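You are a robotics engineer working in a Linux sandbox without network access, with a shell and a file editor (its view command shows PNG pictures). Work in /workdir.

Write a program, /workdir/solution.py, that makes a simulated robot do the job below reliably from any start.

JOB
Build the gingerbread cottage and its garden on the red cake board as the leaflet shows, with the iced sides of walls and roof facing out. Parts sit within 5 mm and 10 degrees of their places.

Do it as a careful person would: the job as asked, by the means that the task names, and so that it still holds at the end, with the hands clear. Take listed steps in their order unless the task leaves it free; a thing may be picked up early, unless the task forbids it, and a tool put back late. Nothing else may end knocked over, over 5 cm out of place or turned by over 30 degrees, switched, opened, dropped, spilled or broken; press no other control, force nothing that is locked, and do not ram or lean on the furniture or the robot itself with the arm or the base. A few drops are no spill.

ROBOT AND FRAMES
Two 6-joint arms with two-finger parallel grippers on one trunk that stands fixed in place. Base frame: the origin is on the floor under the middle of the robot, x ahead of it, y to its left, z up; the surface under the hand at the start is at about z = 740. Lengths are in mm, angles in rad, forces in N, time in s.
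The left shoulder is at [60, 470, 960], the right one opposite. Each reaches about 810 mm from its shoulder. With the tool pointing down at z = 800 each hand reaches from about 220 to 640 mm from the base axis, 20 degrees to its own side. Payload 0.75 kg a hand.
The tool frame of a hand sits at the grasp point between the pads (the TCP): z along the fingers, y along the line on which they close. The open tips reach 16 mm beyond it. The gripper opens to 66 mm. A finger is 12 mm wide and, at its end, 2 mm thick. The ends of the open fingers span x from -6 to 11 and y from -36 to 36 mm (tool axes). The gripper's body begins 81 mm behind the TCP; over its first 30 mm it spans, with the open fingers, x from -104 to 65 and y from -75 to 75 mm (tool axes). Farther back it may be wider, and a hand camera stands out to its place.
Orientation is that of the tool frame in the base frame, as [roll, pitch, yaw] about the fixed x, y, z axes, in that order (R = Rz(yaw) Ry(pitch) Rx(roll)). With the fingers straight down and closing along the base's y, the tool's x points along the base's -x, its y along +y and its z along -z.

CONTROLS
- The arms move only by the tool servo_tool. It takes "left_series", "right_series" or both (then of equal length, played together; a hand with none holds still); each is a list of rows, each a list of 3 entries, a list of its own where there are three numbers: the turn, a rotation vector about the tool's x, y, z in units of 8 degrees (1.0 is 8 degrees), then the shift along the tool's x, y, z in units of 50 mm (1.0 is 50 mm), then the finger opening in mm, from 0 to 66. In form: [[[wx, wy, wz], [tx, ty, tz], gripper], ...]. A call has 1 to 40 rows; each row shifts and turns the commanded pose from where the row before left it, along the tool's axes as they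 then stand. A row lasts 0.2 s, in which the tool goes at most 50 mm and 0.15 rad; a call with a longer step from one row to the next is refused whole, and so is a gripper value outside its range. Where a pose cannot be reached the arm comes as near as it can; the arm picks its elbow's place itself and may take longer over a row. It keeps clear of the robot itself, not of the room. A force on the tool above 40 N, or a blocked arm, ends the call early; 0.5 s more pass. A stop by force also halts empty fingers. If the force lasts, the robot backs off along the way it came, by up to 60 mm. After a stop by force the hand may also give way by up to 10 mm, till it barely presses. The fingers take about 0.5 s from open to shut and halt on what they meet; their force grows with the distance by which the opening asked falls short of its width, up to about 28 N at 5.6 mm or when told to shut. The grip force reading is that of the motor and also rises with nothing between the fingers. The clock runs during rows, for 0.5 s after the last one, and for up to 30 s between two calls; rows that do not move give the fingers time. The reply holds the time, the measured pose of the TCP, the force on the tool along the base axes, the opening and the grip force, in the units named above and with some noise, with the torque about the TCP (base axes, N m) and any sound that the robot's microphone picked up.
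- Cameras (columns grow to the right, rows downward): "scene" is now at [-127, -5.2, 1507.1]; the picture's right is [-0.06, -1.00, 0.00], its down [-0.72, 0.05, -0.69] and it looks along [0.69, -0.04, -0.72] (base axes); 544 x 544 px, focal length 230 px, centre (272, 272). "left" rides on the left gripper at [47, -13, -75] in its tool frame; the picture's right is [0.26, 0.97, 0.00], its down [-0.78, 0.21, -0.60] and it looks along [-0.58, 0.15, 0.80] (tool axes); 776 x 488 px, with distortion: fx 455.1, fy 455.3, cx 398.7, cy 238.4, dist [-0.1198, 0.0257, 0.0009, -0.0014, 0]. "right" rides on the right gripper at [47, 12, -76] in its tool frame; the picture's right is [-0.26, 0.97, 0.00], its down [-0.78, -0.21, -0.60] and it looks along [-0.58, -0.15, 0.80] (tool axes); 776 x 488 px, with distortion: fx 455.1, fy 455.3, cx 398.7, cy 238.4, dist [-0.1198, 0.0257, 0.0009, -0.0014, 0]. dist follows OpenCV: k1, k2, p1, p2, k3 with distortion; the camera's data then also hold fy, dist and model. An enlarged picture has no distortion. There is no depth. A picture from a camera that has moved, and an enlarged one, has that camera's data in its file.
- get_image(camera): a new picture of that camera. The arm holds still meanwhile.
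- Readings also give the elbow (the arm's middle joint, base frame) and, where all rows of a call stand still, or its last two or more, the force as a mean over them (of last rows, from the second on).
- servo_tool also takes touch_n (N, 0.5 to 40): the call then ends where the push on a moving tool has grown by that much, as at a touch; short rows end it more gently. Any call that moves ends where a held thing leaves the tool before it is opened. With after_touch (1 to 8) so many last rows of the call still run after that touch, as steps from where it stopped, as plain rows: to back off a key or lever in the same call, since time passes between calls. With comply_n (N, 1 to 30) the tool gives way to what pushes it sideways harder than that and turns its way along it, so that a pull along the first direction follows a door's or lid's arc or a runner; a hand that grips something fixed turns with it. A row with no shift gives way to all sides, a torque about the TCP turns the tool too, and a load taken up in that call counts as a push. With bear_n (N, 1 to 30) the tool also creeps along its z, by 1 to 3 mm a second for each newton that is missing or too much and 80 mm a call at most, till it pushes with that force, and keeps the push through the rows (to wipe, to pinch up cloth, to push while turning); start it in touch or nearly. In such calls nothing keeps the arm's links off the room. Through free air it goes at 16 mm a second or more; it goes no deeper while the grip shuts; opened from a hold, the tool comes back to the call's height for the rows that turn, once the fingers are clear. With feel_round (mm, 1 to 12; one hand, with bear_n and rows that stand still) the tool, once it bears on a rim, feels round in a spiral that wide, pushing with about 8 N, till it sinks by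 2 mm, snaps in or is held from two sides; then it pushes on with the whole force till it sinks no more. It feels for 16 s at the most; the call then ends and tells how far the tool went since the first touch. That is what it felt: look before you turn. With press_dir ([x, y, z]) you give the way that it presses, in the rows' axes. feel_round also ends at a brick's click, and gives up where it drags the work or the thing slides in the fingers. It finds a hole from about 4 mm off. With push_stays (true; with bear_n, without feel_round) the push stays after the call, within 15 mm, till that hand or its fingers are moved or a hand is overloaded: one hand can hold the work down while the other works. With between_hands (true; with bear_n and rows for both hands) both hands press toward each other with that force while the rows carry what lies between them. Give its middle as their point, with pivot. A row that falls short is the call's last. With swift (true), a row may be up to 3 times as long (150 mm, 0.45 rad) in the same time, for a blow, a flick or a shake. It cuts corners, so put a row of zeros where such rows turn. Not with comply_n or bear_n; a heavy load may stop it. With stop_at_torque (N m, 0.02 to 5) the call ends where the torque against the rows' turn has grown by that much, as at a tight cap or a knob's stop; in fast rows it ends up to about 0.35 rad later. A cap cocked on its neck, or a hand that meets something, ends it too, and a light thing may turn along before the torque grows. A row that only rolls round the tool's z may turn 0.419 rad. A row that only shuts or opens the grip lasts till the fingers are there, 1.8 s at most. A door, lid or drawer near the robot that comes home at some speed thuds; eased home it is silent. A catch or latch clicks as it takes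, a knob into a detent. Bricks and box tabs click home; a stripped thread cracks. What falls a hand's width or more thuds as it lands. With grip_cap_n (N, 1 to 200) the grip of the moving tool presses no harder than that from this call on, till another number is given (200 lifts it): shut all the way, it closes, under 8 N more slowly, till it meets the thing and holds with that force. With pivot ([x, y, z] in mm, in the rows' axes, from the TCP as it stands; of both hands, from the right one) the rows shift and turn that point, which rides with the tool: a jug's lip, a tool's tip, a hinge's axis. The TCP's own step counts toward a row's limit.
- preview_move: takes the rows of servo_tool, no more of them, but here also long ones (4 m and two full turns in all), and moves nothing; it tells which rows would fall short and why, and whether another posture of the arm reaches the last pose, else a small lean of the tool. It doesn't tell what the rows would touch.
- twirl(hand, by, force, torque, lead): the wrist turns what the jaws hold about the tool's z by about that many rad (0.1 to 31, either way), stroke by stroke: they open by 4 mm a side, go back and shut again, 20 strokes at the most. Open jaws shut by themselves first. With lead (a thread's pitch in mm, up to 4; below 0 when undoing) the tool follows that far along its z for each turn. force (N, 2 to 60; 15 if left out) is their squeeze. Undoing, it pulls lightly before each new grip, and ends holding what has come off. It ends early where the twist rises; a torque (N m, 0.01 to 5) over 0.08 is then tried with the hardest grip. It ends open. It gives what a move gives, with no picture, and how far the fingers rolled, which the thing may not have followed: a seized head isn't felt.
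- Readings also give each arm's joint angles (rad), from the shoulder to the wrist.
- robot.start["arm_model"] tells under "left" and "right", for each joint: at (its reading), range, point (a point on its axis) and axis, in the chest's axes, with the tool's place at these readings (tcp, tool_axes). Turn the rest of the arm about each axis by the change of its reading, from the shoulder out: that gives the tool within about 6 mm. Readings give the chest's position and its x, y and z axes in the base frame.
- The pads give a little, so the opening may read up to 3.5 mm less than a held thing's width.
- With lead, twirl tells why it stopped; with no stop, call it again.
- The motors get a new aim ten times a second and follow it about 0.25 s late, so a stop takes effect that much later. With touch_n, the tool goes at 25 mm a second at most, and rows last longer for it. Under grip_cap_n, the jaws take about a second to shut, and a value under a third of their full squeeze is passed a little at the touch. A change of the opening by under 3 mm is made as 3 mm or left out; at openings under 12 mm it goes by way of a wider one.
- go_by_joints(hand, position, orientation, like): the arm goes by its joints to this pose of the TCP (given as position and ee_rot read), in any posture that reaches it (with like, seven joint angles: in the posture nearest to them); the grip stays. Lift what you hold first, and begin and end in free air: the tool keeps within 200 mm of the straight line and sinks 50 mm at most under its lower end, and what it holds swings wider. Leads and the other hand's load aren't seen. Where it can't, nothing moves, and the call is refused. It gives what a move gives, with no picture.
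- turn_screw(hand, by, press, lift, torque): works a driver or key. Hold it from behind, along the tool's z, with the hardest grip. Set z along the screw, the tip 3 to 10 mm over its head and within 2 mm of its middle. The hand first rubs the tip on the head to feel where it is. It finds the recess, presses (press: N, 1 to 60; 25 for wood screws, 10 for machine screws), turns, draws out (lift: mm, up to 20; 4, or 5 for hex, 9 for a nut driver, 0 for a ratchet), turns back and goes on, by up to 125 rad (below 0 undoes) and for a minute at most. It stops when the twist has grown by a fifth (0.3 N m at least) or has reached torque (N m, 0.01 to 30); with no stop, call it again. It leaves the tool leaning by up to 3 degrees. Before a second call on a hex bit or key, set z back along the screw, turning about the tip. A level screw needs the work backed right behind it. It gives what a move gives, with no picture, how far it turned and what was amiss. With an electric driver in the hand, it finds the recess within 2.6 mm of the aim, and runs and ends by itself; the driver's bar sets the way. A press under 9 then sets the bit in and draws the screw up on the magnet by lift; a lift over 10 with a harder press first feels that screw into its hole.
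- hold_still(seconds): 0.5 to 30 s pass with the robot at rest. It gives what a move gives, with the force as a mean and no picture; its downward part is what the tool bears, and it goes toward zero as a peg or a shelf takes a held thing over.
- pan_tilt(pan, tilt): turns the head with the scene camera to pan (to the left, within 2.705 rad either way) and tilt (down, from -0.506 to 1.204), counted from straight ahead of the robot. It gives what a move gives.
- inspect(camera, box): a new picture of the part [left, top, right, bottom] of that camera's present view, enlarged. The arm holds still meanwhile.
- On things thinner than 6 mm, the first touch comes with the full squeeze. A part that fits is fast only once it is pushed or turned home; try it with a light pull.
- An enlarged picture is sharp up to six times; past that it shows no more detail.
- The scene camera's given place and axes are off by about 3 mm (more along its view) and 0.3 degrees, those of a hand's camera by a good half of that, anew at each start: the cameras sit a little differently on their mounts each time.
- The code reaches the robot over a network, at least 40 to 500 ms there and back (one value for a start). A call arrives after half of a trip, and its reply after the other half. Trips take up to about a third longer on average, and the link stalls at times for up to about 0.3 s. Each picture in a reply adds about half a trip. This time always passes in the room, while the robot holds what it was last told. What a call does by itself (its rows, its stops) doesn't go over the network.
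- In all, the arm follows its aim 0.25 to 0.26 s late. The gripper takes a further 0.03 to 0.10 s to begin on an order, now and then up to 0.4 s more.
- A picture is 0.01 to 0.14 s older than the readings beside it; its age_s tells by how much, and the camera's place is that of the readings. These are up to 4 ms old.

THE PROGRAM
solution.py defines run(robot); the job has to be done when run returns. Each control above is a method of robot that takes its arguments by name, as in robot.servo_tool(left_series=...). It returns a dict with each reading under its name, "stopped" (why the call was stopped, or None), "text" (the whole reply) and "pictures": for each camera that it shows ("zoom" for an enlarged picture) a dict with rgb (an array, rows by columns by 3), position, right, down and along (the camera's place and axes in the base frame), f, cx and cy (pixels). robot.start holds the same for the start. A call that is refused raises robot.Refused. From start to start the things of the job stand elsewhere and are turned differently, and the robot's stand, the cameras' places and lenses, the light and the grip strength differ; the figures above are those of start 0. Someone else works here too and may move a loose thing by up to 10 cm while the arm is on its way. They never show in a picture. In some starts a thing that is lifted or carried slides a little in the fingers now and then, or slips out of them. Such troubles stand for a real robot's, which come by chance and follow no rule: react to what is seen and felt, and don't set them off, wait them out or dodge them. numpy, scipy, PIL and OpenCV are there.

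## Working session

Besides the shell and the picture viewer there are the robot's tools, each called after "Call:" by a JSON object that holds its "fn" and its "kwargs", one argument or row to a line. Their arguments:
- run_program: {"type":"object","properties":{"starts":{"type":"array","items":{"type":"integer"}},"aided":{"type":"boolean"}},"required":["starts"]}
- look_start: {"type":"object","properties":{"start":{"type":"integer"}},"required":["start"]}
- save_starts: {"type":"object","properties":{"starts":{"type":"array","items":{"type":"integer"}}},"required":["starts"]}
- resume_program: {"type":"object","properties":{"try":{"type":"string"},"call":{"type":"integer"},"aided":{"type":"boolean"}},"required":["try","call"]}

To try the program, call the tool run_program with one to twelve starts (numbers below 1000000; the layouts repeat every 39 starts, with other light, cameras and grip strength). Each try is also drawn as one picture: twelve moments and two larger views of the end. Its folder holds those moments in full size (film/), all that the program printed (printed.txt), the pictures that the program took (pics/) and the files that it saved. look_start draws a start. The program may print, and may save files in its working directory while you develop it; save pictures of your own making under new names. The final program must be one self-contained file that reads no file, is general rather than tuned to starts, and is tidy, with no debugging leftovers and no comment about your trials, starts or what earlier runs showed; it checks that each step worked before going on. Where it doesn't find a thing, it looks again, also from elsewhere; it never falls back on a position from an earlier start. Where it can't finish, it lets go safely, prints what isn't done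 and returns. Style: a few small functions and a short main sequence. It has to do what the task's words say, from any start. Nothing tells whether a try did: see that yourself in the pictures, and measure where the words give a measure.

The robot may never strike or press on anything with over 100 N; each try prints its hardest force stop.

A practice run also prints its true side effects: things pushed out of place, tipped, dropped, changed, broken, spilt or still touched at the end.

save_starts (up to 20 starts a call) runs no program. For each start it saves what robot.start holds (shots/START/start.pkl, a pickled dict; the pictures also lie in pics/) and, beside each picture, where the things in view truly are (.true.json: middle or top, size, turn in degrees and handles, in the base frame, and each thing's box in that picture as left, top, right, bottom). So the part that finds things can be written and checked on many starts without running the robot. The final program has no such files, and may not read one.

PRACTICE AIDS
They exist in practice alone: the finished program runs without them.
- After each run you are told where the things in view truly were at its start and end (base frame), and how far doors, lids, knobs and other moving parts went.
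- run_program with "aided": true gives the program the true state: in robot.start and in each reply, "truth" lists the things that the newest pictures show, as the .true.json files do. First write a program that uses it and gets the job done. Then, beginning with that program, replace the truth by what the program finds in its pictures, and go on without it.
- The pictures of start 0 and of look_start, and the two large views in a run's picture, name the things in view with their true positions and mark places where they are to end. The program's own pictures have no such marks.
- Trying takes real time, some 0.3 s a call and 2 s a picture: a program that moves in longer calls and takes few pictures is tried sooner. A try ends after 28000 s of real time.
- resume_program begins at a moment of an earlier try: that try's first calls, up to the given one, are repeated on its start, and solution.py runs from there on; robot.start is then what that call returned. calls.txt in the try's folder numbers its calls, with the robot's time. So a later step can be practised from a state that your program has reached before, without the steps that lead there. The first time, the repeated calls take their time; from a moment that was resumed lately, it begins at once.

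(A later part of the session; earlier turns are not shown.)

```bash
cd /workdir && cat src/d_hand.py src/e_plan.py
```

```text
# ---------------------------------------------------------------- hands

LOWEST = np.array([-2.9, -1.7, 0.52, -2.9, 0.25, -2.9])
HIGHEST = np.array([2.9, 1.18, 2.95, 2.9, 2.08, 2.9])
AT_EASE = np.array([0.3, 0.15, 0.45, 0.3, 0.45, 0.3])
PLAY = np.array([4.5, 11, 6, 4, 3, 5]) / 1000
BIAS_SIGMA = np.array([0.5, 0.6, 0.6, 1.2, 1.2, 1.2])
PAD = np.array([2.5, 0, 12])
GRIP_FORCE, WIDE_OPEN = 18, 66


def joint_readings(reply, side):
    return np.delete(reply[side + '_joint angles'], 2)


def pose_reading(reply, side):
    return pose(Rotation.from_euler('xyz', reply[side + '_ee_rot']).as_matrix(), reply[side + '_position'])


class Hand(Body):
    """An arm's tool. Its true joint angles are the readings plus a bias that is found by sight."""

    def __init__(self, robot, side):
        super().__init__(side, palm_shape(side), sharp=False)
        self.robot, self.side, self.other, self.load = robot, side, None, None
        self.bias, self.doubt = np.zeros(6), 3.0
        finger = finger_shape()
        twin = [([loop[::-1] * (1, -1, 1) for loop in loops], colour) for loops, colour in finger]
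        self.fingers = [Body('finger', Shape(faces), self) for faces in (finger, twin)]
        self.limbs = [Body('limb', Shape(box(-25, x, -25, 25, -20, 320, DARK), 12), sharp=False) for x in (80, 25)]
        self.pinch = Body('pinch', None, self, shift(*PAD))
        mount = inv(pose_reading(robot.start, side)) @ camera_pose(robot.start['pictures'][side])
        self.camera = Camera(robot, side, self, mount)
        self.read(robot.start)
        self.aim, self.way, self.jaws = self.joints, np.zeros(6), WIDE_OPEN

    def read(self, reply):
        self.joints, self.opening = joint_readings(reply, self.side), reply[self.side + '_opening']
        self.show(self.angles, self.opening)

    @property
    def angles(self):
        return self.joints + self.bias

    def show(self, angles, opening):
        """Sets the model of the arm to these true angles and this opening."""
        self.limbs[0].local, self.limbs[1].local, self.local = links(self.side, angles)
        for finger, sign in zip(self.fingers, (1, -1)):
            finger.local = shift(y=sign * opening / 2)

    def pieces(self):
        return [self] + self.fingers + self.limbs

    def twists(self):
        steps = inv(self.local) @ tool_pose(self.side, self.angles + np.eye(6) * np.radians(0.01))
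        return 100 * np.hstack([steps[:, :3, 3], rotation_vector(steps)])

    def nudge(self, step):
        self.bias = self.bias + np.radians(step)
        self.show(self.angles, self.opening)

    @cached_property
    def feelers(self):
        """Points on the shut gripper, densest at its tips, and the side to which each opens."""
        finger = self.fingers[0].shape.cloud
        finger = np.vstack([thinned(finger[finger[:, 2] > -12], 4), thinned(finger[finger[:, 2] <= -12], 10)])
        groups = [finger, finger * (1, -1, 1), thinned(self.shape.cloud, 18)]
        points, sides = np.vstack(groups), np.repeat([Y, -Y, 0 * Y], [len(group) for group in groups], 0)
        order = np.argsort(-points[:, 2])
        return points[order], sides[order]

    def hull(self, tools, openings, share=slice(None)):
        """The gripper's points at these tool poses, from the tips back, and the margin that each has to keep."""
        points, sides = self.feelers[0][share], self.feelers[1][share]
        return apply(tools, points + np.multiply.outer(openings, sides) / 2), 0.08 * norm(points - PAD, axis=1)

    def strain(self, tools):
        """How hard each tool pose is on the joints; infinite where the arm can't take it."""
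        joints = joints_for(self.side, tools) - self.bias
        slack = np.minimum(joints - LOWEST, HIGHEST - joints) / AT_EASE
        return np.where((slack > 0).all(-1), ((1 - slack).clip(0) ** 2).sum(-1), np.inf)

    def play(self, aims):
        """Commands these joint angles, one a row."""
        poses = tool_pose(self.side, np.array([self.aim, *aims]))
        steps = inv(poses[:-1]) @ poses[1:]
        rows = [[spin.tolist(), move.tolist(), float(self.jaws)]
                for spin, move in zip(rotation_vector(steps) / np.radians(8), steps[:, :3, 3] / 50)]
        self.aim = aims[-1]
        for first in range(0, len(rows), 40):
            reply = self.robot.servo_tool(**{self.side + '_series': rows[first:first + 40]}, grip_cap_n=GRIP_FORCE)
            self.read(reply)
            self.other.read(reply)
            if reply['stopped'] or 'out of reach' in reply['text']:
                self.aim, self.way = self.joints, np.zeros(6)
                raise Setback(reply['stopped'] or f'the {self.side} arm fell short')

    def follow(self, path, pace):
        """Goes along true joint angles at pace mm a row. A joint that turns back is first taken over its play."""
        aims = [self.aim]
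        for step in np.diff([self.angles, *path], axis=0):
            way = (self.way + step / 0.001).clip(-1, 1)
            aims.append(aims[-1] + step + (way - self.way) * PLAY)
            self.way = way
        poses = tool_pose(self.side, np.array(aims))
        distances, degrees = gap(poses[:-1], poses[1:])
        progress = np.cumsum([0, *np.maximum(distances, 6 * degrees) / pace])
        self.doubt = max(self.doubt, min(self.doubt + progress[-1] * pace / 250, 1))
        count = int(progress[-1] + min(progress[-1], 3)) + 1
        speeds = np.minimum(np.minimum(np.arange(count) + 1, count - np.arange(count)), 3)
        rows = np.cumsum([*speeds, 0]) / speeds.sum() * progress[-1]
        self.play(np.column_stack([np.interp(rows, progress, joint) for joint in np.transpose(aims)]))

    def steer(self, target, pace=8, retouch=2):
        """Goes straight to a true tool pose, and then makes up what the readings fall short by."""
        for _ in range(1 + retouch):
            distance, degrees = gap(self.pose, target)
            path = joints_for(self.side, straight(self.pose, target, int(distance / 8 + degrees / 2) + 2))
            if np.isnan(path).any() or abs(np.diff(path, axis=0)).max() > 0.5:
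                raise Setback(f'the {self.side} arm has no straight way')
            self.follow(path[1:], pace)
            distance, degrees = gap(self.pose, target)
            if distance + 2 * degrees < 1.5:
                break

    def grip(self, opening):
        if opening != self.jaws:
            self.jaws = opening
            self.play([self.aim] * (2 if opening else 6))


# ---------------------------------------------------------------- parts and their grasps

Grasps = namedtuple('Grasps', 'tools widths flaws')
Hold = namedtuple('Hold', 'hand tool width')
Plan = namedtuple('Plan', 'cost hold meeting taker', defaults=(None, None, None))
GAPE, STANDOFF, LIFT, HOVER = 16, 55, 45, 30
DETOUR = 3


def pinches(shape, spots, closing, width, flaws=0.0, rolls=(0,)):
    """Tool poses in a part's frame that pinch it at these spots, from all sides."""
    leans = turn(closing, np.arange(0, 360, 15))[:, None] @ frame(-Z, np.cross(Z, closing)) @ turn(Z, rolls)
    leans = leans.reshape(-1, 4, 4) @ shift(*-PAD)
    tools = np.concatenate([shift(*spot) @ leans for spot in spots])
    flaws = np.repeat(flaws + norm(np.array(spots) - shape.middle, axis=1) / 80, len(leans))
    x, y, z = abs(apply(inv(tools), thinned(shape.cloud, 4)) - PAD + 90 * Z).transpose(2, 0, 1)
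    between = (x < 38 - z / 3) & (z < 96)
    fits = np.where(between, (z > 62) & (y < width / 2 + 1.2), z > 26).all(1)
    return Grasps(tools[fits], np.full(fits.sum(), width), flaws[fits])


def joined(*grasps):
    return Grasps(*map(np.concatenate, zip(*grasps)))


def cookie_grasps(shape):
    spots, inset = insets([loop[:, ::2] for loop in shape.faces[0][0]], 1)
    rings = [thinned(spots[abs(inset - depth) < 0.6], 3 + shape.radius / 5) for depth in (5, 9, 14)]
    return joined(*[pinches(shape, np.insert(ring, 1, 0, 1), Y, 6, flaw, rolls=(0, 180))
                    for ring, flaw in zip(rings, (0.7, 0.2, 0)) if len(ring)])


def chimney_grasps(shape):
    spots = np.array([(0, 0, 24), (0, 0, 28), (6, 0, 25), (-6, 0, 25)])
    return joined(pinches(shape, spots, Y, 25), pinches(shape, spots[:, [1, 0, 2]], X, 31))


def lollipop_grasps(shape):
    ball = [pinches(shape, [52.5 * Z], unit(Y + slant * Z), 21, abs(slant)) for slant in (0, 0.4, -0.4)]
    return joined(*ball, pinches(shape, [28 * Z], Y, 5, 0.3))


def gumdrop_grasps(shape):
    return pinches(shape, [9 * Z, 11.5 * Z, 14 * Z], Y, 17.5, np.array([0, 0.1, 0.4]))


class Site(Body):
    """Where a part can be put, with the length and direction of the way in and the parts that bear it there."""

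    def __init__(self, plate, local, stroke, way_out=Z, bearers=()):
        super().__init__('site', None, plate, local)
        self.stroke, self.way_out, self.bearers = stroke, way_out, bearers

    def seat(self, height=0):
        """The part's pose at this height over its seat, which moves along with the bearers."""
        offsets = [body.centre - apply(body.site.pose, body.shape.middle) for body in self.bearers]
        return shift(*np.mean(offsets or [0 * Z], 0)) @ self.pose @ shift(*height * self.way_out)


class Part(Body):
    """A part with its site, holders where it can change hands, and the turns that leave it alike."""

    def __init__(self, name, shape, grasps, site, stopovers=(), alike=1):
        super().__init__(name, shape)
        self.grasps, self.site, self.stopovers = grasps, site, stopovers
        self.turns = turn(Z, np.arange(alike) * 360 / alike)


# ---------------------------------------------------------------- planning

class Obstacles:
    def __init__(self, bodies):
        points = np.concatenate([apply(body.pose, body.shape.cloud) for body in bodies])
        self.tree = cKDTree(points, 32, balanced_tree=False)

    def room(self, points, margins, most=12):
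        """The least room, up to the most that matters, that sets of points have beyond their margins."""
        distances = self.tree.query(points, eps=0.1, distance_upper_bound=most + np.max(margins))[0]
        return (np.minimum(distances, points[..., 2] - TABLE) - margins).min(-1).clip(max=most)


def crowding(room, least):
    return np.where(room > least, 1.5 * (1 - room / 12) ** 2, np.inf)


def access(hand, poses, grasps, way_out, obstacles, least=2.5):
    """For each pose of a part and each grasp, the cost of getting the fingers there and of taking the way out."""
    tools = poses[:, None] @ grasps.tools
    costs = np.max([hand.strain(t) for t in (tools, tools @ shift(z=-STANDOFF), shift(*way_out) @ tools)], 0)
    rooms, widths = np.full((2,) + costs.shape, 12.0), np.broadcast_to(grasps.widths, costs.shape)
    stations = [(0, shift(*2 * unit(way_out)) @ tools, 0), (0, tools, GAPE),
                (1, tools @ shift(z=-25), GAPE), (1, shift(*22 * unit(way_out)) @ tools, 0)]
    for share in (slice(0, 24), slice(24, None, 9), slice(25, None, 2)):
        for k, station, gape in stations:
            live = np.isfinite(costs) & (rooms.min(0) > least)
            if live.any():
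                room = obstacles.room(*hand.hull(station[live], widths[live] + gape, share))
                rooms[k, live] = np.minimum(rooms[k, live], room)
    return costs + crowding(rooms, least).mean(0) + grasps.flaws


def favoured(costs, count):
    """Draws indices, those with low costs most often."""
    odds = np.exp((costs.min() - costs) / 0.5)
    return RANDOM.choice(len(costs), count, p=odds / odds.sum())


def cheapest(plans):
    return min(plans, key=lambda plan: plan.cost)


class Planner:
    """Finds the holds by which a part gets to a site: one hold, or several with hand-overs between."""

    def __init__(self, part, site, hands, obstacles, meeting):
        self.part, self.site, self.hands, self.obstacles, self.meeting = part, site, hands, obstacles, meeting

    def seating(self, hand, grasps, least=2.5):
        seat = self.site.seat()
        way_out = (self.site.seat(self.site.stroke + HOVER) - seat)[:3, 3]
        return access(hand, seat @ self.part.turns, grasps, way_out, self.obstacles, least)

    @cached_property
    def endings(self):
        return {hand: self.seating(hand, self.part.grasps).min(0) for hand in self.hands}

    def from_rest(self, where, way_out):
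        options, grasps = [], self.part.grasps
        for hand in self.hands:
            costs = access(hand, where @ self.part.turns, grasps, way_out, self.obstacles)
            starts = Grasps(self.part.turns[costs.argmin(0)] @ grasps.tools, grasps.widths, costs.min(0))
            options.append((hand, starts, starts.flaws + self.endings[hand]))
        return self.best(options)

    def from_hold(self, hold):
        """A plan from the present hold. Where it has no hand-over, its tool is turned to suit the seat."""
        start = Grasps(hold.tool[None], np.array([hold.width]), np.zeros(1))
        costs = self.seating(hold.hand, start, least=0.5)
        return self.best([(hold.hand, start._replace(tools=self.part.turns[costs.argmin()] @ start.tools), costs.min(0))])

    def best(self, options):
        plans = [Plan(direct.min(), Hold(hand, starts.tools[direct.argmin()], starts.widths[direct.argmin()]))
                 for hand, starts, direct in options]
        for count, (hand, starts, _) in itertools.product((1, 2), options):
            if cheapest(plans).cost > DETOUR * count + starts.flaws.min() + 1:
                plans.append(self.relay(hand, starts, count))
        return cheapest(plans)

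    def relay(self, hand, starts, count, tries=2500):
        """The best of many random chains of holds with this many hand-overs."""
        grasps, hands, best = self.part.grasps, [hand, hand.other, hand][:count + 1], Plan(np.inf)
        prices = [starts.flaws] + [grasps.flaws] * (count - 1) + [self.endings[hands[-1]]]
        if not all(np.isfinite(price).any() for price in prices):
            return best
        picks = [favoured(price, tries) for price in prices]
        tools = [starts.tools[picks[0]]] + [RANDOM.choice(self.part.turns, tries) @ grasps.tools[k] for k in picks[1:]]
        widths = [starts.widths[picks[0]]] + [grasps.widths[k] for k in picks[1:]]
        meetings, strains = zip(*[self.meet(hands[k], inv(tools[k]) @ tools[k + 1]) for k in range(count)])
        costs = DETOUR * count + sum(strains) + sum(price[k] for price, k in zip(prices, picks))
        for n in np.argsort(costs)[:700]:
            if costs[n] + 0.3 >= best.cost:
                break
            holds = [Hold(hands[k], tools[k][n], widths[k][n]) for k in range(count + 1)]
            cost = costs[n] + sum(self.closeness(meetings[k][n], *holds[k:k + 2]) for k in range(count))
            best = cheapest([best, Plan(cost, holds[0], meetings[0][n], holds[1])])
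        return best

    def meet(self, giver, offsets):
        """For each offset from the giving to the taking tool, the giver's easiest pose and the strain there."""
        pool = pose(Rotation.random(3000, RANDOM).as_matrix(), self.meeting)
        own = giver.strain(pool) + (pool[:, 2, 2] + 0.4).clip(0)
        choices = favoured(own, (len(offsets), 30))
        takers = pool[choices] @ offsets[:, None]
        strain = np.maximum(giver.other.strain(takers), giver.other.strain(takers @ shift(z=-STANDOFF)))
        strain += own[choices] + (takers[..., 2, 2] + 0.4).clip(0) + 3 * (offsets[:, None, 2, 2] - 0.2).clip(0)
        return pool[choices[np.arange(len(offsets)), strain.argmin(1)]], strain.min(1)

    def closeness(self, meeting, giver, taker):
        """The cost of two grippers' nearness to each other and to other things at a hand-over."""
        given, margins = giver.hand.hull(meeting, giver.width + GAPE / 2)
        taken, _ = taker.hand.hull(meeting @ inv(giver.tool) @ taker.tool, taker.width + GAPE / 2)
        room = (cKDTree(given).query(taken, distance_upper_bound=30)[0] - margins).min().clip(max=12)
        if room > 4 and self.obstacles.room(np.stack([given, taken]), margins + 15).min() > 0:
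            return crowding(room, 4)
        return np.inf


def sweep(corners):
    """Closely spaced joint angles along a path through these corners."""
    levers = np.array([600, 600, 450, 250, 250, 150])
    return np.concatenate([np.linspace(a, b, int(norm((b - a) * levers) / 15) + 2)[1:]
                           for a, b in zip(corners, corners[1:])])


def route(hand, goal, obstacles):
    """A path to these true joint angles that keeps the gripper, the forearm and the load clear."""
    points, margins = hand.hull(np.eye(4), hand.opening)
    if hand.load:
        load = apply(inv(hand.pose) @ hand.load.pose, thinned(hand.load.shape.cloud, 7))
        points, margins = np.vstack([points, load]), np.append(margins, np.full(len(load), 2))
    bone = np.outer(np.linspace(0, FOREARM, 9), Z)
    margins = np.append(margins, np.full(len(bone), 30))

    def room(angles):
        _, fore, tool = links(hand.side, angles)
        return obstacles.room(np.vstack([apply(tool, points), apply(fore, bone)]), margins, 26)

    start, at_start, at_goal = hand.angles, room(hand.angles), room(goal)
    for attempt in range(400):
        lifts = RANDOM.uniform(0, min(0.05 * attempt, 0.7), (2, 1)) * np.eye(6)[1]
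        vias = np.array([start, goal]) - lifts + RANDOM.normal(size=(2, 6)) * (attempt > 12) * RANDOM.uniform(0, 0.3)
        path = sweep([start, *vias.clip(np.minimum(LOWEST, goal), np.maximum(HIGHEST, goal)), goal])
        steps = np.arange(len(path))
        need = np.minimum(at_start - 4 + 2 * steps, at_goal - 4 + 2 * steps[::-1]).clip(max=25 - attempt / 30)
        if all(room(path[k]) >= need[k] for k in RANDOM.permutation(steps)):
            return path
    raise Setback(f'no free way for the {hand.side} arm')
```

```bash
cd /workdir && cat src/f_bench.py src/g_skills.py
```

```text
# ---------------------------------------------------------------- the table and what is on it

ON_TABLE = np.array([1, 1, 0.01, 0.01, 0.01, 0.35])
RESTING = np.array([1.5, 1.5, 1, 2, 2, 2])
SIGHT = 105


def kit(board, rack, tray):
    """The parts in the leaflet's order. The cookies start in their holders; the sweets have to be found."""
    def batch(name, shape, grasps, sites, plate=None, holders=(), **more):
        grasps = grasps(shape)
        parts = [Part(name, shape, grasps, site, **more) for site in sites]
        for part, holder in zip(parts, holders):
            part.parent, part.local = plate, holder
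        return parts

    def sites(places, stroke, plate=board, **more):
        return [Site(plate, place, stroke, **more) for place in places]

    sides, ends = HOUSE @ turn(Z, [180, 0]), HOUSE @ turn(Z, [-90, 90]) @ shift(y=-45)
    slopes = sides @ shift(z=PEAK) @ turn(X, SLOPE - 90) @ shift(y=-3, z=-91.7)
    slots, cones, rings = sites(FENCE_PLACES, 11.5), sites(TRAY_CONES, 16.3, tray), sites(TRAY_RINGS, 4, tray)
    walls = batch('side wall', wall_shape(), cookie_grasps, sites(sides @ shift(y=-45), 9), rack, RACK_SLOTS[:2])
    front, back = sites(ends, 66, bearers=walls)
    gables = (batch('door gable', gable_shape(True), cookie_grasps, [front], rack, RACK_SLOTS[4:])
              + batch('window gable', gable_shape(False), cookie_grasps, [back], rack, RACK_SLOTS[5:]))
    door = batch('door', door_shape(), cookie_grasps, sites([DOOR_PLACE], 11.5), rack, [RACK_DOOR],
                 stopovers=slots, alike=2)
    roofs = batch('roof panel', roof_shape(), cookie_grasps, sites(slopes, 10, way_out=-Y, bearers=gables),
                  rack, RACK_SLOTS[2:])
    ridge = sites([HOUSE @ shift(z=PEAK - 4.8) @ ACROSS], 12, bearers=roofs)
    return (walls + gables + door + roofs
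            + batch('chimney', chimney_shape(), chimney_grasps, ridge, rack, [RACK_CHIMNEY], alike=2)
            + batch('tree', tree_shape(), cookie_grasps, sites(TREE_PLACES, 12), tray, TRAY_TREES[::-1],
                    stopovers=slots, alike=2)
            + batch('lollipop', lollipop_shape(), lollipop_grasps, sites(LOLLIPOP_PLACES, 16.3), stopovers=cones, alike=18)
            + batch('fence', fence_shape(), cookie_grasps, slots, tray, TRAY_FENCES[::-1], stopovers=slots, alike=2)
            + batch('purple gumdrop', gumdrop_shape(PURPLE), gumdrop_grasps, sites(RING_PLACES[:2], 5.5),
                    stopovers=rings, alike=18)
            + batch('yellow gumdrop', gumdrop_shape(YELLOW), gumdrop_grasps, sites(RING_PLACES[2:], 5.5),
                    stopovers=rings, alike=18))


def patches(view, colour, tolerance):
    """The pixels of each patch of this hue, the largest patch first."""
    hues, wanted = tones(view.rgb)[..., 1:], tones(np.uint8([[colour]]))[0, 0, 1:]
    mask = cv2.morphologyEx(np.uint8(norm(hues - wanted, axis=2) < tolerance), cv2.MORPH_OPEN, np.ones((3, 3)))
    count, labels = cv2.connectedComponents(mask)
    return sorted((np.argwhere(labels == k)[:, ::-1] + 0.5 for k in range(1, count)), key=len, reverse=True)


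class Bench:
    """The robot and its model of the table."""

    def __init__(self, robot):
        self.hands = left, right = Hand(robot, 'left'), Hand(robot, 'right')
        left.other, right.other = right, left
        self.eye = Camera(robot, 'scene', None, camera_pose(robot.start['pictures']['scene']))
        self.table = Body('table')
        self.board, self.rack, self.tray = self.plates = [
            Body(name, shape) for name, shape in (('board', board_shape()), ('rack', rack_shape()), ('tray', tray_shape()))]
        self.fixtures = [Body('trunk', Shape(box(60, 180, -600, 600, 825, 835, DARK), 12), sharp=False),
                         Body('leaflet', leaflet_shape(), sharp=False)]
        self.parts = kit(*self.plates)

    def bodies(self, *left_out):
        """All that has been found, but for these bodies and what belongs to them."""
        arms = [piece for hand in self.hands if hand not in left_out for piece in hand.pieces()]
        things = [thing for thing in self.plates + self.parts if thing.parent] + self.fixtures
        return arms + [thing for thing in things if not any(thing.rides_on(body) for body in left_out)]

    def holder(self, part):
        return next((hand for hand in self.hands if hand.load is part), None)

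    def is_free(self, site):
        return all(norm((part.pose - site.pose)[:3, 3]) > 25 for part in self.parts if part.parent)

    def plan(self, part, site):
        """The best way to get a part to a site, or else to a stopover on the way there."""
        hand, obstacles = self.holder(part), Obstacles(self.bodies(part, *self.hands))

        def planner(site):
            return Planner(part, site, self.hands, obstacles, (self.board.centre[0] - 90, 0, 950))

        def leg(planner):
            if hand:
                return planner.from_hold(Hold(hand, inv(part.pose) @ hand.pose, hand.width))
            return planner.from_rest(part.pose, self.way_out(part))

        last = planner(site)
        plan = leg(last)
        options = [(plan.cost, plan, site)]
        for stop in filter(self.is_free, part.stopovers):
            if min(cost for cost, *_ in options) > 2 * DETOUR + 1:
                plan = leg(planner(stop))
                options.append((plan.cost + DETOUR + last.from_rest(stop.pose, LIFT * Z).cost, plan, stop))
        cost, plan, site = min(options, key=lambda option: option[0])
        if not np.isfinite(cost):
            raise Setback(f'no way to bring the {part.name} to its place')
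        return plan, site

    def way_out(self, part):
        """The straight move that frees a part from where it is."""
        site = part.site
        if norm((part.pose - site.pose)[:3, 3]) < site.stroke + 5:
            return (site.seat(site.stroke + HOVER) - site.seat())[:3, 3]
        return LIFT * Z

    def travel(self, hand, tool):
        goal = joints_for(hand.side, tool)
        if np.isnan(goal).any():
            raise Setback(f'too far for the {hand.side} arm')
        if abs(goal - hand.angles).max() > 0.06:
            hand.follow(route(hand, goal, Obstacles(self.bodies(hand))), pace=38)

    def park(self, hand):
        self.travel(hand, frame(-Z, -X, SHOULDER[hand.side] + (240, 0, 50)))

    def survey(self):
        """Finds the board by its colour and the two plates beside it, and lines up the head's camera."""
        for hand in self.hands:
            self.park(hand)
        view = self.eye.snap((480, 0, TABLE), 450)
        spots = view.at_height(patches(view, RED, 0.35)[0], TABLE + PLATE)
        middle, views = (spots.min(0) + spots.max(0)) / 2, []
        for plate, side in zip(self.plates, (0, 1, -1)):
            plate.put(shift(*middle + side * 287 * Y - abs(side) * 10 * X), self.table)
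        self.fixtures[1].local = shift(*middle)
        for plate in self.plates:
            views.append(self.eye.snap(plate.centre, 200))
            if careful_fit(views[-1:], self.bodies(), {plate: 10 * ON_TABLE}, plate).support(plate) < DOUBTFUL:
                raise Setback(f'the {plate.name} is not to be seen')
        Fit(views, self.bodies(), {self.eye: (3, 3, 5, 0.3, 0.3, 0.3)} | dict.fromkeys(self.plates, 3 * ON_TABLE), rough=())

    def calibrate(self, hand):
        """Finds an arm's bias and how its camera sits."""
        self.travel(hand, frame(-Z, -X, SHOULDER[hand.side] * (0, 0.4, 1) + (self.board.centre[0] - 150) * X))
        views = [self.eye.snap(hand.fingers[0].centre, SIGHT), hand.camera.snap(hand.pose[:3, 3], SIGHT)]
        for doubt in (3, 1):
            careful_fit(views, self.bodies(), {hand: doubt * BIAS_SIGMA, hand.camera: (1, 1, 1, 0.1, 0.1, 0.1)},
                        hand.fingers[0])
        self.park(hand)

    def freedoms(self, part):
        """The ways in which a part may have strayed from its model."""
        hand = self.holder(part)
        if hand:
            wobble = 1 if part.name not in ('lollipop', 'purple gumdrop', 'yellow gumdrop') else 3
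            return {hand.pinch: (2, 0.3, 2, wobble, 3, wobble)}
        return {part: RESTING}

    def look(self, part, hands):
        """Fits the hands, the part and what lies round it to new pictures."""
        centre = part.centre
        views = [camera.snap(centre, SIGHT) for camera in [self.eye] + [hand.camera for hand in hands]]
        free = {hand: hand.doubt * BIAS_SIGMA for hand in hands} | self.freedoms(part)
        near = {body: 0.3 * RESTING for body in part.site.bearers if norm(body.centre - centre) < 150}
        near |= {plate: 0.5 * ON_TABLE for plate in self.plates if norm(plate.centre - centre) < 190}
        fit = careful_fit(views, self.bodies(), free, part, near)
        for hand in hands:
            hand.doubt = 0.3
        return fit

    def watch(self, hand, part):
        """Brings a free hand to where its camera adds most to what the other cameras see of a part."""
        centre, obstacles = part.centre, Obstacles(self.bodies(hand))
        eyes = centre + unit(abs(RANDOM.normal(size=(4000, 3)) + 0.4 * Z) * RANDOM.choice((-1, 1), (4000, 3)) ** (1, 1, 2)) * RANDOM.uniform(260, 420, (4000, 1))
        tools = frame(centre - eyes, RANDOM.normal(size=eyes.shape), eyes) @ inv(hand.camera.local)
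        tools = tools[favoured(hand.strain(tools), 60)]
        points, margins = hand.hull(tools, np.full(len(tools), WIDE_OPEN))
        tools = tools[obstacles.room(points[:, ::4], margins[::4], 45) >= 45][:14]
        free, blurs = {part: np.full(6, 3.0), hand: BIAS_SIGMA}, []
        for tool in tools:
            hand.show(joints_for(hand.side, tool), WIDE_OPEN)
            views = [camera.foresee(centre, SIGHT) for camera in (self.eye, hand.camera)]
            rates = np.concatenate([Outline(view, self.bodies(), 4).rates(free) for view in views])
            blurs.append(np.diag(inv(rates.T @ rates + np.eye(12)))[:6].sum())
        hand.show(hand.angles, hand.opening)
        if blurs:
            hand.grip(WIDE_OPEN)
            self.travel(hand, tools[np.argmin(blurs)])
        return [hand] if blurs else []


# ---------------------------------------------------------------- skills

def nearest(poses, to):
    return poses[gap(poses, to)[1].argmin()]


def misfit(part, target, way_out):
    """How far a part is short of a pose along its way in, and how far its foot is off that way."""
    heights = part.shape.cloud @ way_out
    foot = part.shape.cloud[heights < heights.min() + 12]
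    offsets = apply(inv(target) @ part.pose, foot) - foot
    along = offsets @ way_out
    return along.max(), norm(offsets - np.outer(along, way_out), axis=1).max()


def see(bench, part, hands):
    if bench.look(part, hands).support(part) < DOUBTFUL:
        raise Setback(f'the {part.name} is not where it was thought to be')


def take(bench, part, hold, onlookers=()):
    """Brings open fingers round a part by sight and shuts them."""
    hand = hold.hand
    hand.grip(hold.width + GAPE)
    bench.travel(hand, part.pose @ hold.tool @ shift(z=-STANDOFF))
    for back in (25, 0, 0, 0):
        see(bench, part, [hand, *onlookers])
        distance, degrees = gap(hand.pose, part.pose @ hold.tool)
        if distance + degrees < 3:
            break
        hand.steer(part.pose @ hold.tool @ shift(z=-back))
    hand.grip(0)
    if not hold.width - 4 < hand.opening < hold.width + 3:
        hand.grip(hold.width + GAPE)
        raise Setback(f'the fingers missed the {part.name}')
    hand.load, hand.width, hand.pinch.local = part, hold.width, shift(*PAD)
    part.put(hand.pose @ inv(hold.tool), hand.pinch)


def let_go(hand):
    """Opens the fingers and draws them away."""
    hand.load = None
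    hand.grip(hand.width + GAPE)
    hand.steer(hand.pose @ shift(z=-STANDOFF), retouch=0)


def pick_up(bench, part, hold):
    way_out = bench.way_out(part)
    take(bench, part, hold)
    hold.hand.steer(shift(*way_out) @ hold.hand.pose, retouch=0)


def hand_over(bench, part, meeting, hold):
    giver = hold.hand.other
    bench.travel(giver, meeting)
    see(bench, part, [giver])
    take(bench, part, hold, [giver])
    let_go(giver)


def ease_in(bench, part, hand, site):
    """Lowers a part to its seat in steps, with a look and a correction at each."""
    def tool_at(height):
        return site.seat(height) @ inv(part.pose) @ hand.pose

    def go_to(height, retouch):
        hand.steer(tool_at(height), pace=5, retouch=retouch)
        see(bench, part, hands)
        return misfit(part, site.seat(height), site.way_out)

    bench.travel(hand, tool_at(site.stroke + HOVER))
    hands = bench.watch(hand.other, part) + [hand]
    see(bench, part, hands)
    for above in (15, 8, 5, 4.5, 4, 4, 4):
        if go_to(site.stroke + above, 2)[1] < 1.2 and above < 10:
            break
    for height in [*np.arange(site.stroke - 6, 2, -14), -0.3, -0.3]:
        short, aside = go_to(height, 0)
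        if short > 4.5 or aside > 4:
            hand.steer(tool_at(site.stroke + HOVER), retouch=0)
            raise Setback(f'the {part.name} has caught on its way in')
        if height < 0 and short < 1.8:
            break
    part.put(part.pose, site.parent)
    let_go(hand)
    see(bench, part, hands)


def is_seated(bench, part, site):
    middle = shift(*part.shape.middle)
    distance, degrees = gap(nearest(site.pose @ part.turns, part.pose) @ middle, part.pose @ middle)
    return not bench.holder(part) and distance < 3.5 and (degrees < 8 or len(part.turns) > 2)


def advance(bench, part, site):
    """Takes a part one stage nearer to a site."""
    holder = bench.holder(part)
    see(bench, part, [holder] if holder else [])
    plan, site = bench.plan(part, site)
    bench.park(plan.hold.hand.other)
    if not holder:
        return pick_up(bench, part, plan.hold)
    part.put(holder.pose @ inv(plan.hold.tool), holder.pinch)
    return hand_over(bench, part, plan.meeting, plan.taker) if plan.taker else ease_in(bench, part, holder, site)


def install(bench, part, site):
    for _ in range(12):
        try:
            advance(bench, part, site)
        except Setback as setback:
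            print(f'Trying again: {setback}.')
        if is_seated(bench, part, site):
            return True
    return False


def run(robot):
    bench = Bench(robot)
    bench.survey()
    for hand in bench.hands:
        bench.calibrate(hand)
    for part in bench.parts:
        if part.parent and not install(bench, part, part.site):
            print(f'Not done: the {part.name}.')
            break
    for hand in bench.hands:
        bench.park(hand)
```

```bash
cd /workdir && cat dev/build.py dev/hooks.py dev/state.py dev/lib.py dev/fake.py dev/mont.py; cat dev/params.json | head -c 3000; ls runs | tail -20
```

```text
# build.py dev [ONLY] [extra file] | final
import sys,re;sys.path.insert(0,'/workdir/dev')
from lib import *
s=source()
s=re.sub(r"\bp\('(\w+)', (-?[\d.]+)\)",lambda m:'%g'%round(PARAMS.get(m[1],float(m[2])),1),s)
if sys.argv[1]=='dev':
    s="import os\nfor _k in('OMP_NUM_THREADS','OPENBLAS_NUM_THREADS'): os.environ[_k]='1'\n"+s+f"\nONLY={sys.argv[2] if len(sys.argv)>2 else None}\n"+open('/workdir/dev/state.py').read()+open('/workdir/dev/hooks.py').read()+''.join(open(f).read() for f in sys.argv[3:])
open('/workdir/solution.py','w').write(s);compile(s,'solution.py','exec');print(len(s.split('\n')),'lines')


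# ================================================================ DEV HOOKS
import pickle as _pk, time as _tm, traceback as _tb, os as _os, functools as _ft
cv2.setNumThreads(1)
np.set_printoptions(precision=1,suppress=True,linewidth=250)
_D=dict(n=0,t=0,B=None,truth=None,log=None,pk=None)
def _say(*a):
    print(f"[{_D['n']} {_D['t']:.0f}s]",*a,file=_D['log'],flush=True)
def _rec(**k): _pk.dump(dict(k,n=_D['n'],t=_D['t']),_D['pk']);_D['pk'].flush()
class _Robot:
    def __init__(s,r): s.r=r;s.start=r.start;s.Refused=r.Refused
    def __getattr__(s,name):
        def call(**k):
            r=getattr(s.r,name)(**k);_D['n']+=1;_D['t']=r.get('t',_D['t'])
            if r.get('truth'): _D['truth']=r['truth']
            for p_ in r['pictures'].values(): p_['n']=_D['n']
            odd=[l for l in r['text'].split('\n') if any(w in l for w in('heard','stopped','reach','body'))]
            if odd: _say('!!',odd)
            if name!='inspect': _rec(kind='call',name=name,r={a:b for a,b in r.items() if a not in('pictures','text','truth')},aims=[h.aim for h in _D['B'].hands] if _D['B'] else None,ways=[h.way for h in _D['B'].hands] if _D['B'] else None,side=[a[0] for a in k if 'series' in a])
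            return r
        return call
def _wrap(owner,name,around):
    f=owner[name] if isinstance(owner,dict) else getattr(owner,name)
    g=_ft.wraps(f)(lambda *a,**k: around(f,*a,**k))
    owner.__setitem__(name,g) if isinstance(owner,dict) else setattr(owner,name,g)
def _init(f,s,*a): f(s,*a);_D['B']=s
_wrap(Bench,'__init__',_init)
def _view(f,s,camera,picture): f(s,camera,picture);s.n=picture.get('n')
_wrap(View,'__init__',_view)
def _dev(a,b):
    d=inv(a)@b;return np.r_[b[:3,3]-a[:3,3],np.degrees(a[:3,:3]@rotation_vector(d))]
def _fit(f,views,bodies,sought,subject,steady={}):
    B=_D['B'];pre=get_state(B);K={id(v):k for k,v in nodes_of(B).items()};p0={n:n.pose for n in sought};t=_tm.process_time();s0=subject.pose@shift(*subject.shape.middle)
    fit=f(views,bodies,sought,subject,steady)
    tr=''
    if _D['truth'] and subject in B.parts:
        c=min(_D['truth'],key=lambda t:norm(np.array(t['centre'])-subject.centre));tr=f"est-true {subject.centre-c['centre']} tilt {c['tilt']}"
    _rec(kind='fit',pre=pre,post=get_state(B),views=[(K[id(v.camera)],v.n) for v in views],sought={K[id(n)]:s for n,s in sought.items()},steady={K[id(n)]:s for n,s in steady.items()},subject=K.get(id(subject)),truth=_D['truth'],support=fit.support(subject))
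    _say(f"   fit {subject.name} sup {fit.support(subject):.2f} agr",' '.join(f'{fit.agreement(v):.2f}' for v in views),f"w{fit.sigmas[0]/list(sought.values())[0][0]:.0f} cpu {_tm.process_time()-t:.1f}",'moved',_dev(s0,subject.pose@shift(*subject.shape.middle)),
         ' '.join(f'{K[id(n)]} {_dev(p0[n],n.pose) if n in B.hands else _dev(pre[K[id(n)]][1],n.local)}' for n in sought if n is not subject),tr)
    return fit
_wrap(globals(),'careful_fit',_fit)
def _steer(f,s,target,*a,**k):
    d=_dev(s.pose,target);n=_D['n'];f(s,target,*a,**k);_say(f'   steer {s.side} {d} left {_dev(target,s.pose)} calls {_D["n"]-n}')
_wrap(Hand,'steer',_steer)
def _travel(f,s,hand,tool):
    n=_D['n'];t=_tm.process_time();f(s,hand,tool)
    if n!=_D['n']: _say(f'   travel {hand.side} to {tool[:3,3]} z {np.round(tool[:3,2]*10)} left {_dev(tool,hand.pose)} q {np.round(hand.joints*10)} bias {np.degrees(hand.bias)} cpu {_tm.process_time()-t:.1f}')
_wrap(Bench,'travel',_travel)
def _plan(f,s,part,site):
    t=_tm.process_time();plan,to=f(s,part,site)
    _say(f"plan {part.name} {plan.hold.hand.side} cost {plan.cost:.1f} pad {apply(plan.hold.tool,PAD)} w {plan.hold.width}",f'-> pad {apply(plan.taker.tool,PAD)}' if plan.taker else '','STOPOVER'*(to is not site),f'cpu {_tm.process_time()-t:.1f}');return plan,to
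_wrap(Bench,'plan',_plan)
def _grip(f,s,o):
    n=_D['n'];f(s,o)
    if n!=_D['n'] and o==0: _say(f'   shut {s.side} {s.opening}')
_wrap(Hand,'grip',_grip)
def _misfit(f,*a): r=f(*a);_say(f'      misfit short {r[0]:.1f} aside {r[1]:.1f}');return r
_wrap(globals(),'misfit',_misfit)
def _named(f,*a,**k):
    _say(f.__name__,*[x.name for x in a if isinstance(x,Body)])
    try: return f(*a,**k)
    except Setback as e: _say('SETBACK',f.__name__,e);raise
for _n in('pick_up','hand_over','ease_in','let_go','slide','locate'):
    if _n in globals(): _wrap(globals(),_n,_named)
def _advance(f,*a,**k):
    try: return f(*a,**k)
    except Setback as e: _say('SETBACK',e);raise
_wrap(globals(),'advance',_advance)
def _install(f,B,part,*a):
    i=B.parts.index(part)
    if ONLY is not None and i not in ONLY: return True
    t=_D['t'];r=f(B,part,*a);m=shift(*part.shape.middle);_say('=====',i,part.name,r,f"{_D['t']-t:.0f}s",_dev(nearest(part.site.pose@part.turns,part.pose)@m,part.pose@m));return r
_wrap(globals(),'install',_install)
_run=run
def run(robot):
    _D['log']=open('dev.log','w');_D['pk']=open('dev.pkl','wb');_pk.dump(robot.start,open('start.pkl','wb'))
    try: (globals().get('experiment') or _run)(_Robot(robot))
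    except Exception: _say(_tb.format_exc());print(_tb.format_exc()[-700:])
    _say('END cpu',_tm.process_time());_rec(kind='end',post=get_state(_D['B']))
# shared by the run hooks and the offline tools
def nodes_of(B):
    N={'eye':B.eye,'table':B.table,'trunk':B.fixtures[0],'leaflet':B.fixtures[1]}
    N.update({p.name:p for p in B.plates});N.update({f'p{i}':p for i,p in enumerate(B.parts)})
    for h in B.hands: N.update({h.side:h,h.side+'.pinch':h.pinch,h.side+'.cam':h.camera})
    return N
def get_state(B):
    N=nodes_of(B);K={id(v):k for k,v in N.items()}
    S={k:(K.get(id(v.parent)),v.local.copy()) for k,v in N.items()}
    S['hands']=[dict(joints=h.joints,bias=h.bias,opening=h.opening,doubt=h.doubt,aim=h.aim,way=h.way,jaws=h.jaws,width=getattr(h,'width',0),load=K.get(id(h.load))) for h in B.hands]
    return S
def set_state(B,S):
    N=nodes_of(B)
    for k,v in N.items(): v.parent,v.local=N.get(S[k][0]),S[k][1].copy()
    for h,d in zip(B.hands,S['hands']): vars(h).update(d);h.load=N.get(d['load']);h.show(h.angles,h.opening)
import os
for k in('OMP_NUM_THREADS','OPENBLAS_NUM_THREADS'): os.environ[k]='1'
# loads src/*.py into one namespace with tunable parameters
import glob,json,os,sys,pickle,time
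import numpy as np,cv2
sys.path.insert(0,'/workdir/dev')
from montage import montage
from vt import load,tagged
PF='/workdir/dev/params.json'
PARAMS=json.load(open(PF)) if os.path.exists(PF) else {}
DEFAULTS={}
def p(name,v): DEFAULTS.setdefault(name,v);return PARAMS.get(name,v)
def source(which='abcdefgh'): return ''.join(open(f).read() for f in sorted(glob.glob('/workdir/src/*.py')) if os.path.basename(f)[0] in which)
def use(ns,which='abc'): ns['p']=p;exec(compile(source(which),'src','exec'),ns)
def campose(c): 
    M=np.eye(4);U,_,V=np.linalg.svd(np.array([c['right'],c['down'],c['along']]).T);M[:3,:3]=U@V;M[:3,3]=c['position'];return M
def overlay(view,bodies,zoom=1,crop=None):
    import copy
    v=copy.copy(view);v.focal=view.focal*zoom;v.centre=view.centre*zoom;v.size=view.size*zoom
    keys,colours,owners=v.render(bodies,1);c=colours[keys&0xFFFF]
    im=cv2.resize(view.rgb,None,fx=zoom,fy=zoom,interpolation=cv2.INTER_CUBIC)[...,::-1].copy()
    o=owners[keys&0xFFFF]
    e=np.zeros(keys.shape,bool);e[:-1]|=(np.abs(c[1:]-c[:-1]).max(2)>14)|(o[1:]!=o[:-1]);e[:,:-1]|=(np.abs(c[:,1:]-c[:,:-1]).max(2)>14)|(o[:,1:]!=o[:,:-1])
    im[e]=(im[e]*.3+np.array([255,255,0])*.7).astype(np.uint8)
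    return im
# a kinematic stand-in for the robot, to catch plain bugs: fake.py START
import sys;sys.path.insert(0,'/workdir/dev')
from lib import *
import pt
n=int(sys.argv[1]);os.makedirs('/workdir/tmp/fake',exist_ok=True);os.chdir('/workdir/tmp/fake')
from pt import *
class Fake:
    Refused=ValueError
    def __init__(s,n):
        s.start=R(n).start;s.W=setup(n);s.t=0;rng=np.random.default_rng(n)
        s.cmd={h.side:tool_pose(h.side,h.joints) for h in s.W.hands}
        for h in s.W.hands: h.nudge(rng.normal(size=6)*[.7,.7,.7,2,2,2])
        for part in s.W.parts:
            if not part.parent: part.put(s.W.tray.pose@shift(rng.uniform(-130,-90),rng.uniform(-100,100)),s.W.tray)
    def reply(s):
        r=dict(stopped=None,text='',t=s.t,pictures={})
        for h in s.W.hands: r[h.side+'_joint angles']=np.insert(h.joints.round(3),2,0);r[h.side+'_opening']=h.opening
        return r
    def servo_tool(s,**k):
        for h in s.W.hands:
            for w,t,g in k.get(h.side+'_series',[]):
                assert norm(w)*8<=8.59 and norm(t)<=1,(w,t)
                s.cmd[h.side]=s.cmd[h.side]@pose(Rotation.from_rotvec(np.radians(8)*np.array(w)).as_matrix(),np.array(t)*50);s.t+=.2
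                h.joints=joints_for(h.side,s.cmd[h.side])
                if g==0 and not h.load:
                    for part in s.W.parts:
                        c=apply(inv(h.pose)@part.pose,part.shape.cloud)-PAD;c=c[(abs(c[:,0])<5)&(abs(c[:,2])<5)&(abs(c[:,1])<h.opening/2)]
                        if len(c): h.load=part;h.opening=np.ptp(c[:,1]);part.put(part.pose,h);break
                    else: h.opening=0
                elif g:
                    if h.load and h.load.parent is h: h.load.put(h.load.pose,s.W.table)
                    h.load=None;h.opening=g
                h.show(h.angles,h.opening)
        s.t+=.7;return s.reply()
    def inspect(s,camera,box):
        cam={'scene':s.W.eye,'left':s.W.hands[0].camera,'right':s.W.hands[1].camera}[camera];z=cam.whole.size[0]/(box[2]-box[0]);cx,cy=(cam.whole.centre-box[:2])*z
        pic=dict(rgb=cam.whole.rgb,f=cam.whole.focal*z,cx=cx,cy=cy);keys,col,_=View(cam,pic).render(s.W.bodies(),1);pic['rgb']=cv2.GaussianBlur(col[keys&0xFFFF],(0,0),.8).astype(np.uint8)
        return dict(stopped=None,text='',pictures={'zoom':pic})
ns={};exec(compile(open('/workdir/solution.py').read(),'solution.py','exec'),ns);ns['run'](Fake(n))
import sys,cv2;sys.path.insert(0,'/workdir/dev')
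from montage import montage
cols,sc=int(sys.argv[1]),float(sys.argv[2]);fs=sys.argv[3:]
ims=[cv2.resize(cv2.imread(f),None,fx=sc,fy=sc,interpolation=cv2.INTER_AREA) for f in fs]
montage(ims,cols,'/workdir/tmp/a.png',[f.split('/')[-1][:-4] for f in fs])
{"bar_w": 5.4, "bar_b": 2.05, "eave": 55.52, "house": 45.84, "doorx": -23.52, "doory": -18.97, "tx0": 85.96, "ty": 107.96, "tx1": 15.76, "ly": 95.21, "lx": -46.33, "fy": 97.09, "fx": -102.68, "rx0": -61.58, "rx1": -103.62, "ry": 30.07, "slots_y": -18.94, "ttx": 69.62, "tcy": 49.95, "tcy2": -30.2, "tcx": -0.23, "trx": -124.6, "try": 24.93, "try0": 0.21, "fi6": 4.73, "fi7": 19.07, "fz1": -51.16, "fx1": -26.93, "fx2": 26.91, "fi4": 4.63, "fi5": 22.13, "fz2": -43.43, "fx3": -24.71, "fx4": 28.19, "fz3": -32.39, "fx5": -21.08, "fx6": 20.01, "fi2": 4.23, "fi3": 19.53, "fz4": 16.8, "fx7": -1.9, "fx8": 7.83, "fi0": 0, "fi1": 1.6, "rail_l": 73.23, "play": 1.07, "rail_h": 8.9, "bar_d": 2.51, "stop_l": 12.74, "stop_s": 131.48, "stop_h": 8.97, "bl": 248.9, "bw": 279.42, "door_h": 11.23, "lap": 5.84, "trw": 8.97, "tree_h": 11.96, "fence_h": 11.33, "c0": 9.61, "c1": 7.89, "c2": 3.45, "c_h": 16.28, "r0": 13.93, "r1": 12.88, "r2": 9.77, "r3": 10.0, "r_h": 5.35, "hw": 6.1, "hb": 2.07, "h0": 12.33, "h1": 20.02, "h2": 12.85, "rox": 0.63, "rl": 318.8, "rw": 227.3, "h3": 12.82, "h4": 5.24, "toy0": -0.33, "tl": 297.99, "tw": 229.13, "h5": 12.54, "h6": 12.44, "tc0": 7.97, "tc1": 6.7, "tc_h": 16.32, "tr_0": 12.94, "tr_1": 9.49, "tr_h": 4.19, "wslot": 31.97, "slot_w": 3.66, "wwx": 18.87, "wwz": 34.62, "wwh": 10.97, "ice_w": 1.12, "ice_h": 0.62, "notchx": 7.85, "notchz": 86.07, "holew": 4.54, "hole0": 37.93, "hole1": 57.44, "scz": 14.12, "scd": 16.2, "scr": 7.98, "tab0": 51.39, "tab1": 35.95, "tabh": 10.1, "dw3": 43.73, "dw1": 8.51, "dw2": 39.82, "dw0":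 29.81, "gslot": 33.92, "rwz": 78.72, "rwr": 11.03, "archr": 16.99, "archz": 31.29, "gwz": 34.52, "gwh": 14.06, "do0": 30.25, "do1": 8.76, "do2": 37.92, "doz": 28.17, "dor": 6.2, "chx": 15.1, "chy": 12.32, "chz": 11.06, "chtop": 33.92, "tox": 3.43, "toy": 6.0, "toz": -1.13, "tr0": 16.56, "tr1": 10.48, "tr2": 36.79, "tr3": 17.64, "tr4": 5.69, "tr5": 54.83, "tr6": 10.57, "ga0": 21.78, "ga1": 40.98, "ga3": 6.17, "ga2": 58.44, "fe0": 27.95, "fe1": 21.78, "fe2": 14.42, "fe3": 31.91, "ballz": 52.5, "ballr": 10.4, "stick": 2.5, "gd0": 8.87, "gd1": 8.82, "gd2": 8.62, "gd3": 6.74, "gd4": 3.0, "bar_r": 1.5, "roy": 3.57}003_start0
004_start28
005_start28
006_start28
007_start12
007_start20
007_start21
007_start27
007_start38
007_start9
008_start12
008_start13
008_start24
008_start28
009_start12
009_start24
009_start28
```

```bash
cd /workdir && python dev/build.py dev "[0,1]"
```

```text
1486 lines
```

Call:
{"fn": "run_program", "kwargs": {
  "starts": [28],
  "aided": true
}}

```text
start 28: the program ran to its end; ended at 313 s after 236 calls; force stops 0; side effects: none; picture: runs/010_start28/film.png
truly, at the start (base frame, mm): gingerbread side wall middle [290.0, 280.0, 785.0], turned -90.0 degrees; gingerbread side wall middle [344.0, 280.0, 785.0], turned -90.0 degrees; gingerbread door gable middle [506.0, 280.0, 807.0], turned -90.0 degrees; gingerbread window gable middle [560.0, 280.0, 807.0], turned -90.0 degrees; sugar door middle [315.0, 390.0, 773.0], turned 0.0 degrees; gingerbread roof panel middle [398.0, 280.0, 798.0], turned -90.0 degrees; gingerbread roof panel middle [452.0, 280.0, 798.0], turned -90.0 degrees; gingerbread chimney middle [390.0, 390.0, 771.0], turned -90.0 degrees; tree cookie middle [495.0, -200.0, 788.0], turned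 -90.0 degrees; tree cookie middle [495.0, -275.0, 788.0], turned -90.0 degrees; tree cookie middle [495.0, -350.0, 788.0], turned -90.0 degrees; lollipop middle [278.0, -155.0, 747.0], turned 148.0 degrees; lollipop middle [533.0, -302.0, 759.0], turned -165.0 degrees; gingerbread fence middle [365.0, -225.0, 770.0], turned -90.0 degrees; gingerbread fence middle [365.0, -325.0, 770.0], turned -90.0 degrees; gumdrop middle [463.0, -165.0, 762.0], turned 53.0 degrees
truly, at the end (base frame, mm): gingerbread side wall middle [481.0, 60.0, 785.0], turned -180.0 degrees; gingerbread side wall middle [480.0, -30.0, 785.0], turned 0.0 degrees; gingerbread door gable middle [506.0, 280.0, 807.0], turned -90.0 degrees; gingerbread window gable middle [560.0, 280.0, 807.0], turned -90.0 degrees; sugar door middle [315.0, 390.0, 773.0], turned 0.0 degrees; gingerbread roof panel middle [398.0, 280.0, 798.0], turned -90.0 degrees; gingerbread roof panel middle [452.0, 280.0, 798.0], turned -90.0 degrees; gingerbread chimney middle [390.0, 390.0, 771.0], turned -90.0 degrees; tree cookie middle [495.0, -200.0, 788.0], turned -90.0 degrees; tree cookie middle [495.0, -275.0, 788.0], turned -90.0 degrees; tree cookie middle [495.0, -350.0, 788.0], turned -90.0 degrees; lollipop middle [278.0, -155.0, 747.0], turned 148.0 degrees; gingerbread fence middle [365.0, -225.0, 770.0], turned -90.0 degrees; gingerbread fence middle [365.0, -325.0, 770.0], turned -90.0 degrees; gumdrop middle [463.0, -165.0, 762.0], turned 53.0 degrees; gumdrop middle [405.0, -307.0, 762.0], turned 117.0 degrees
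Trying again: the side wall has caught on its way in.
```

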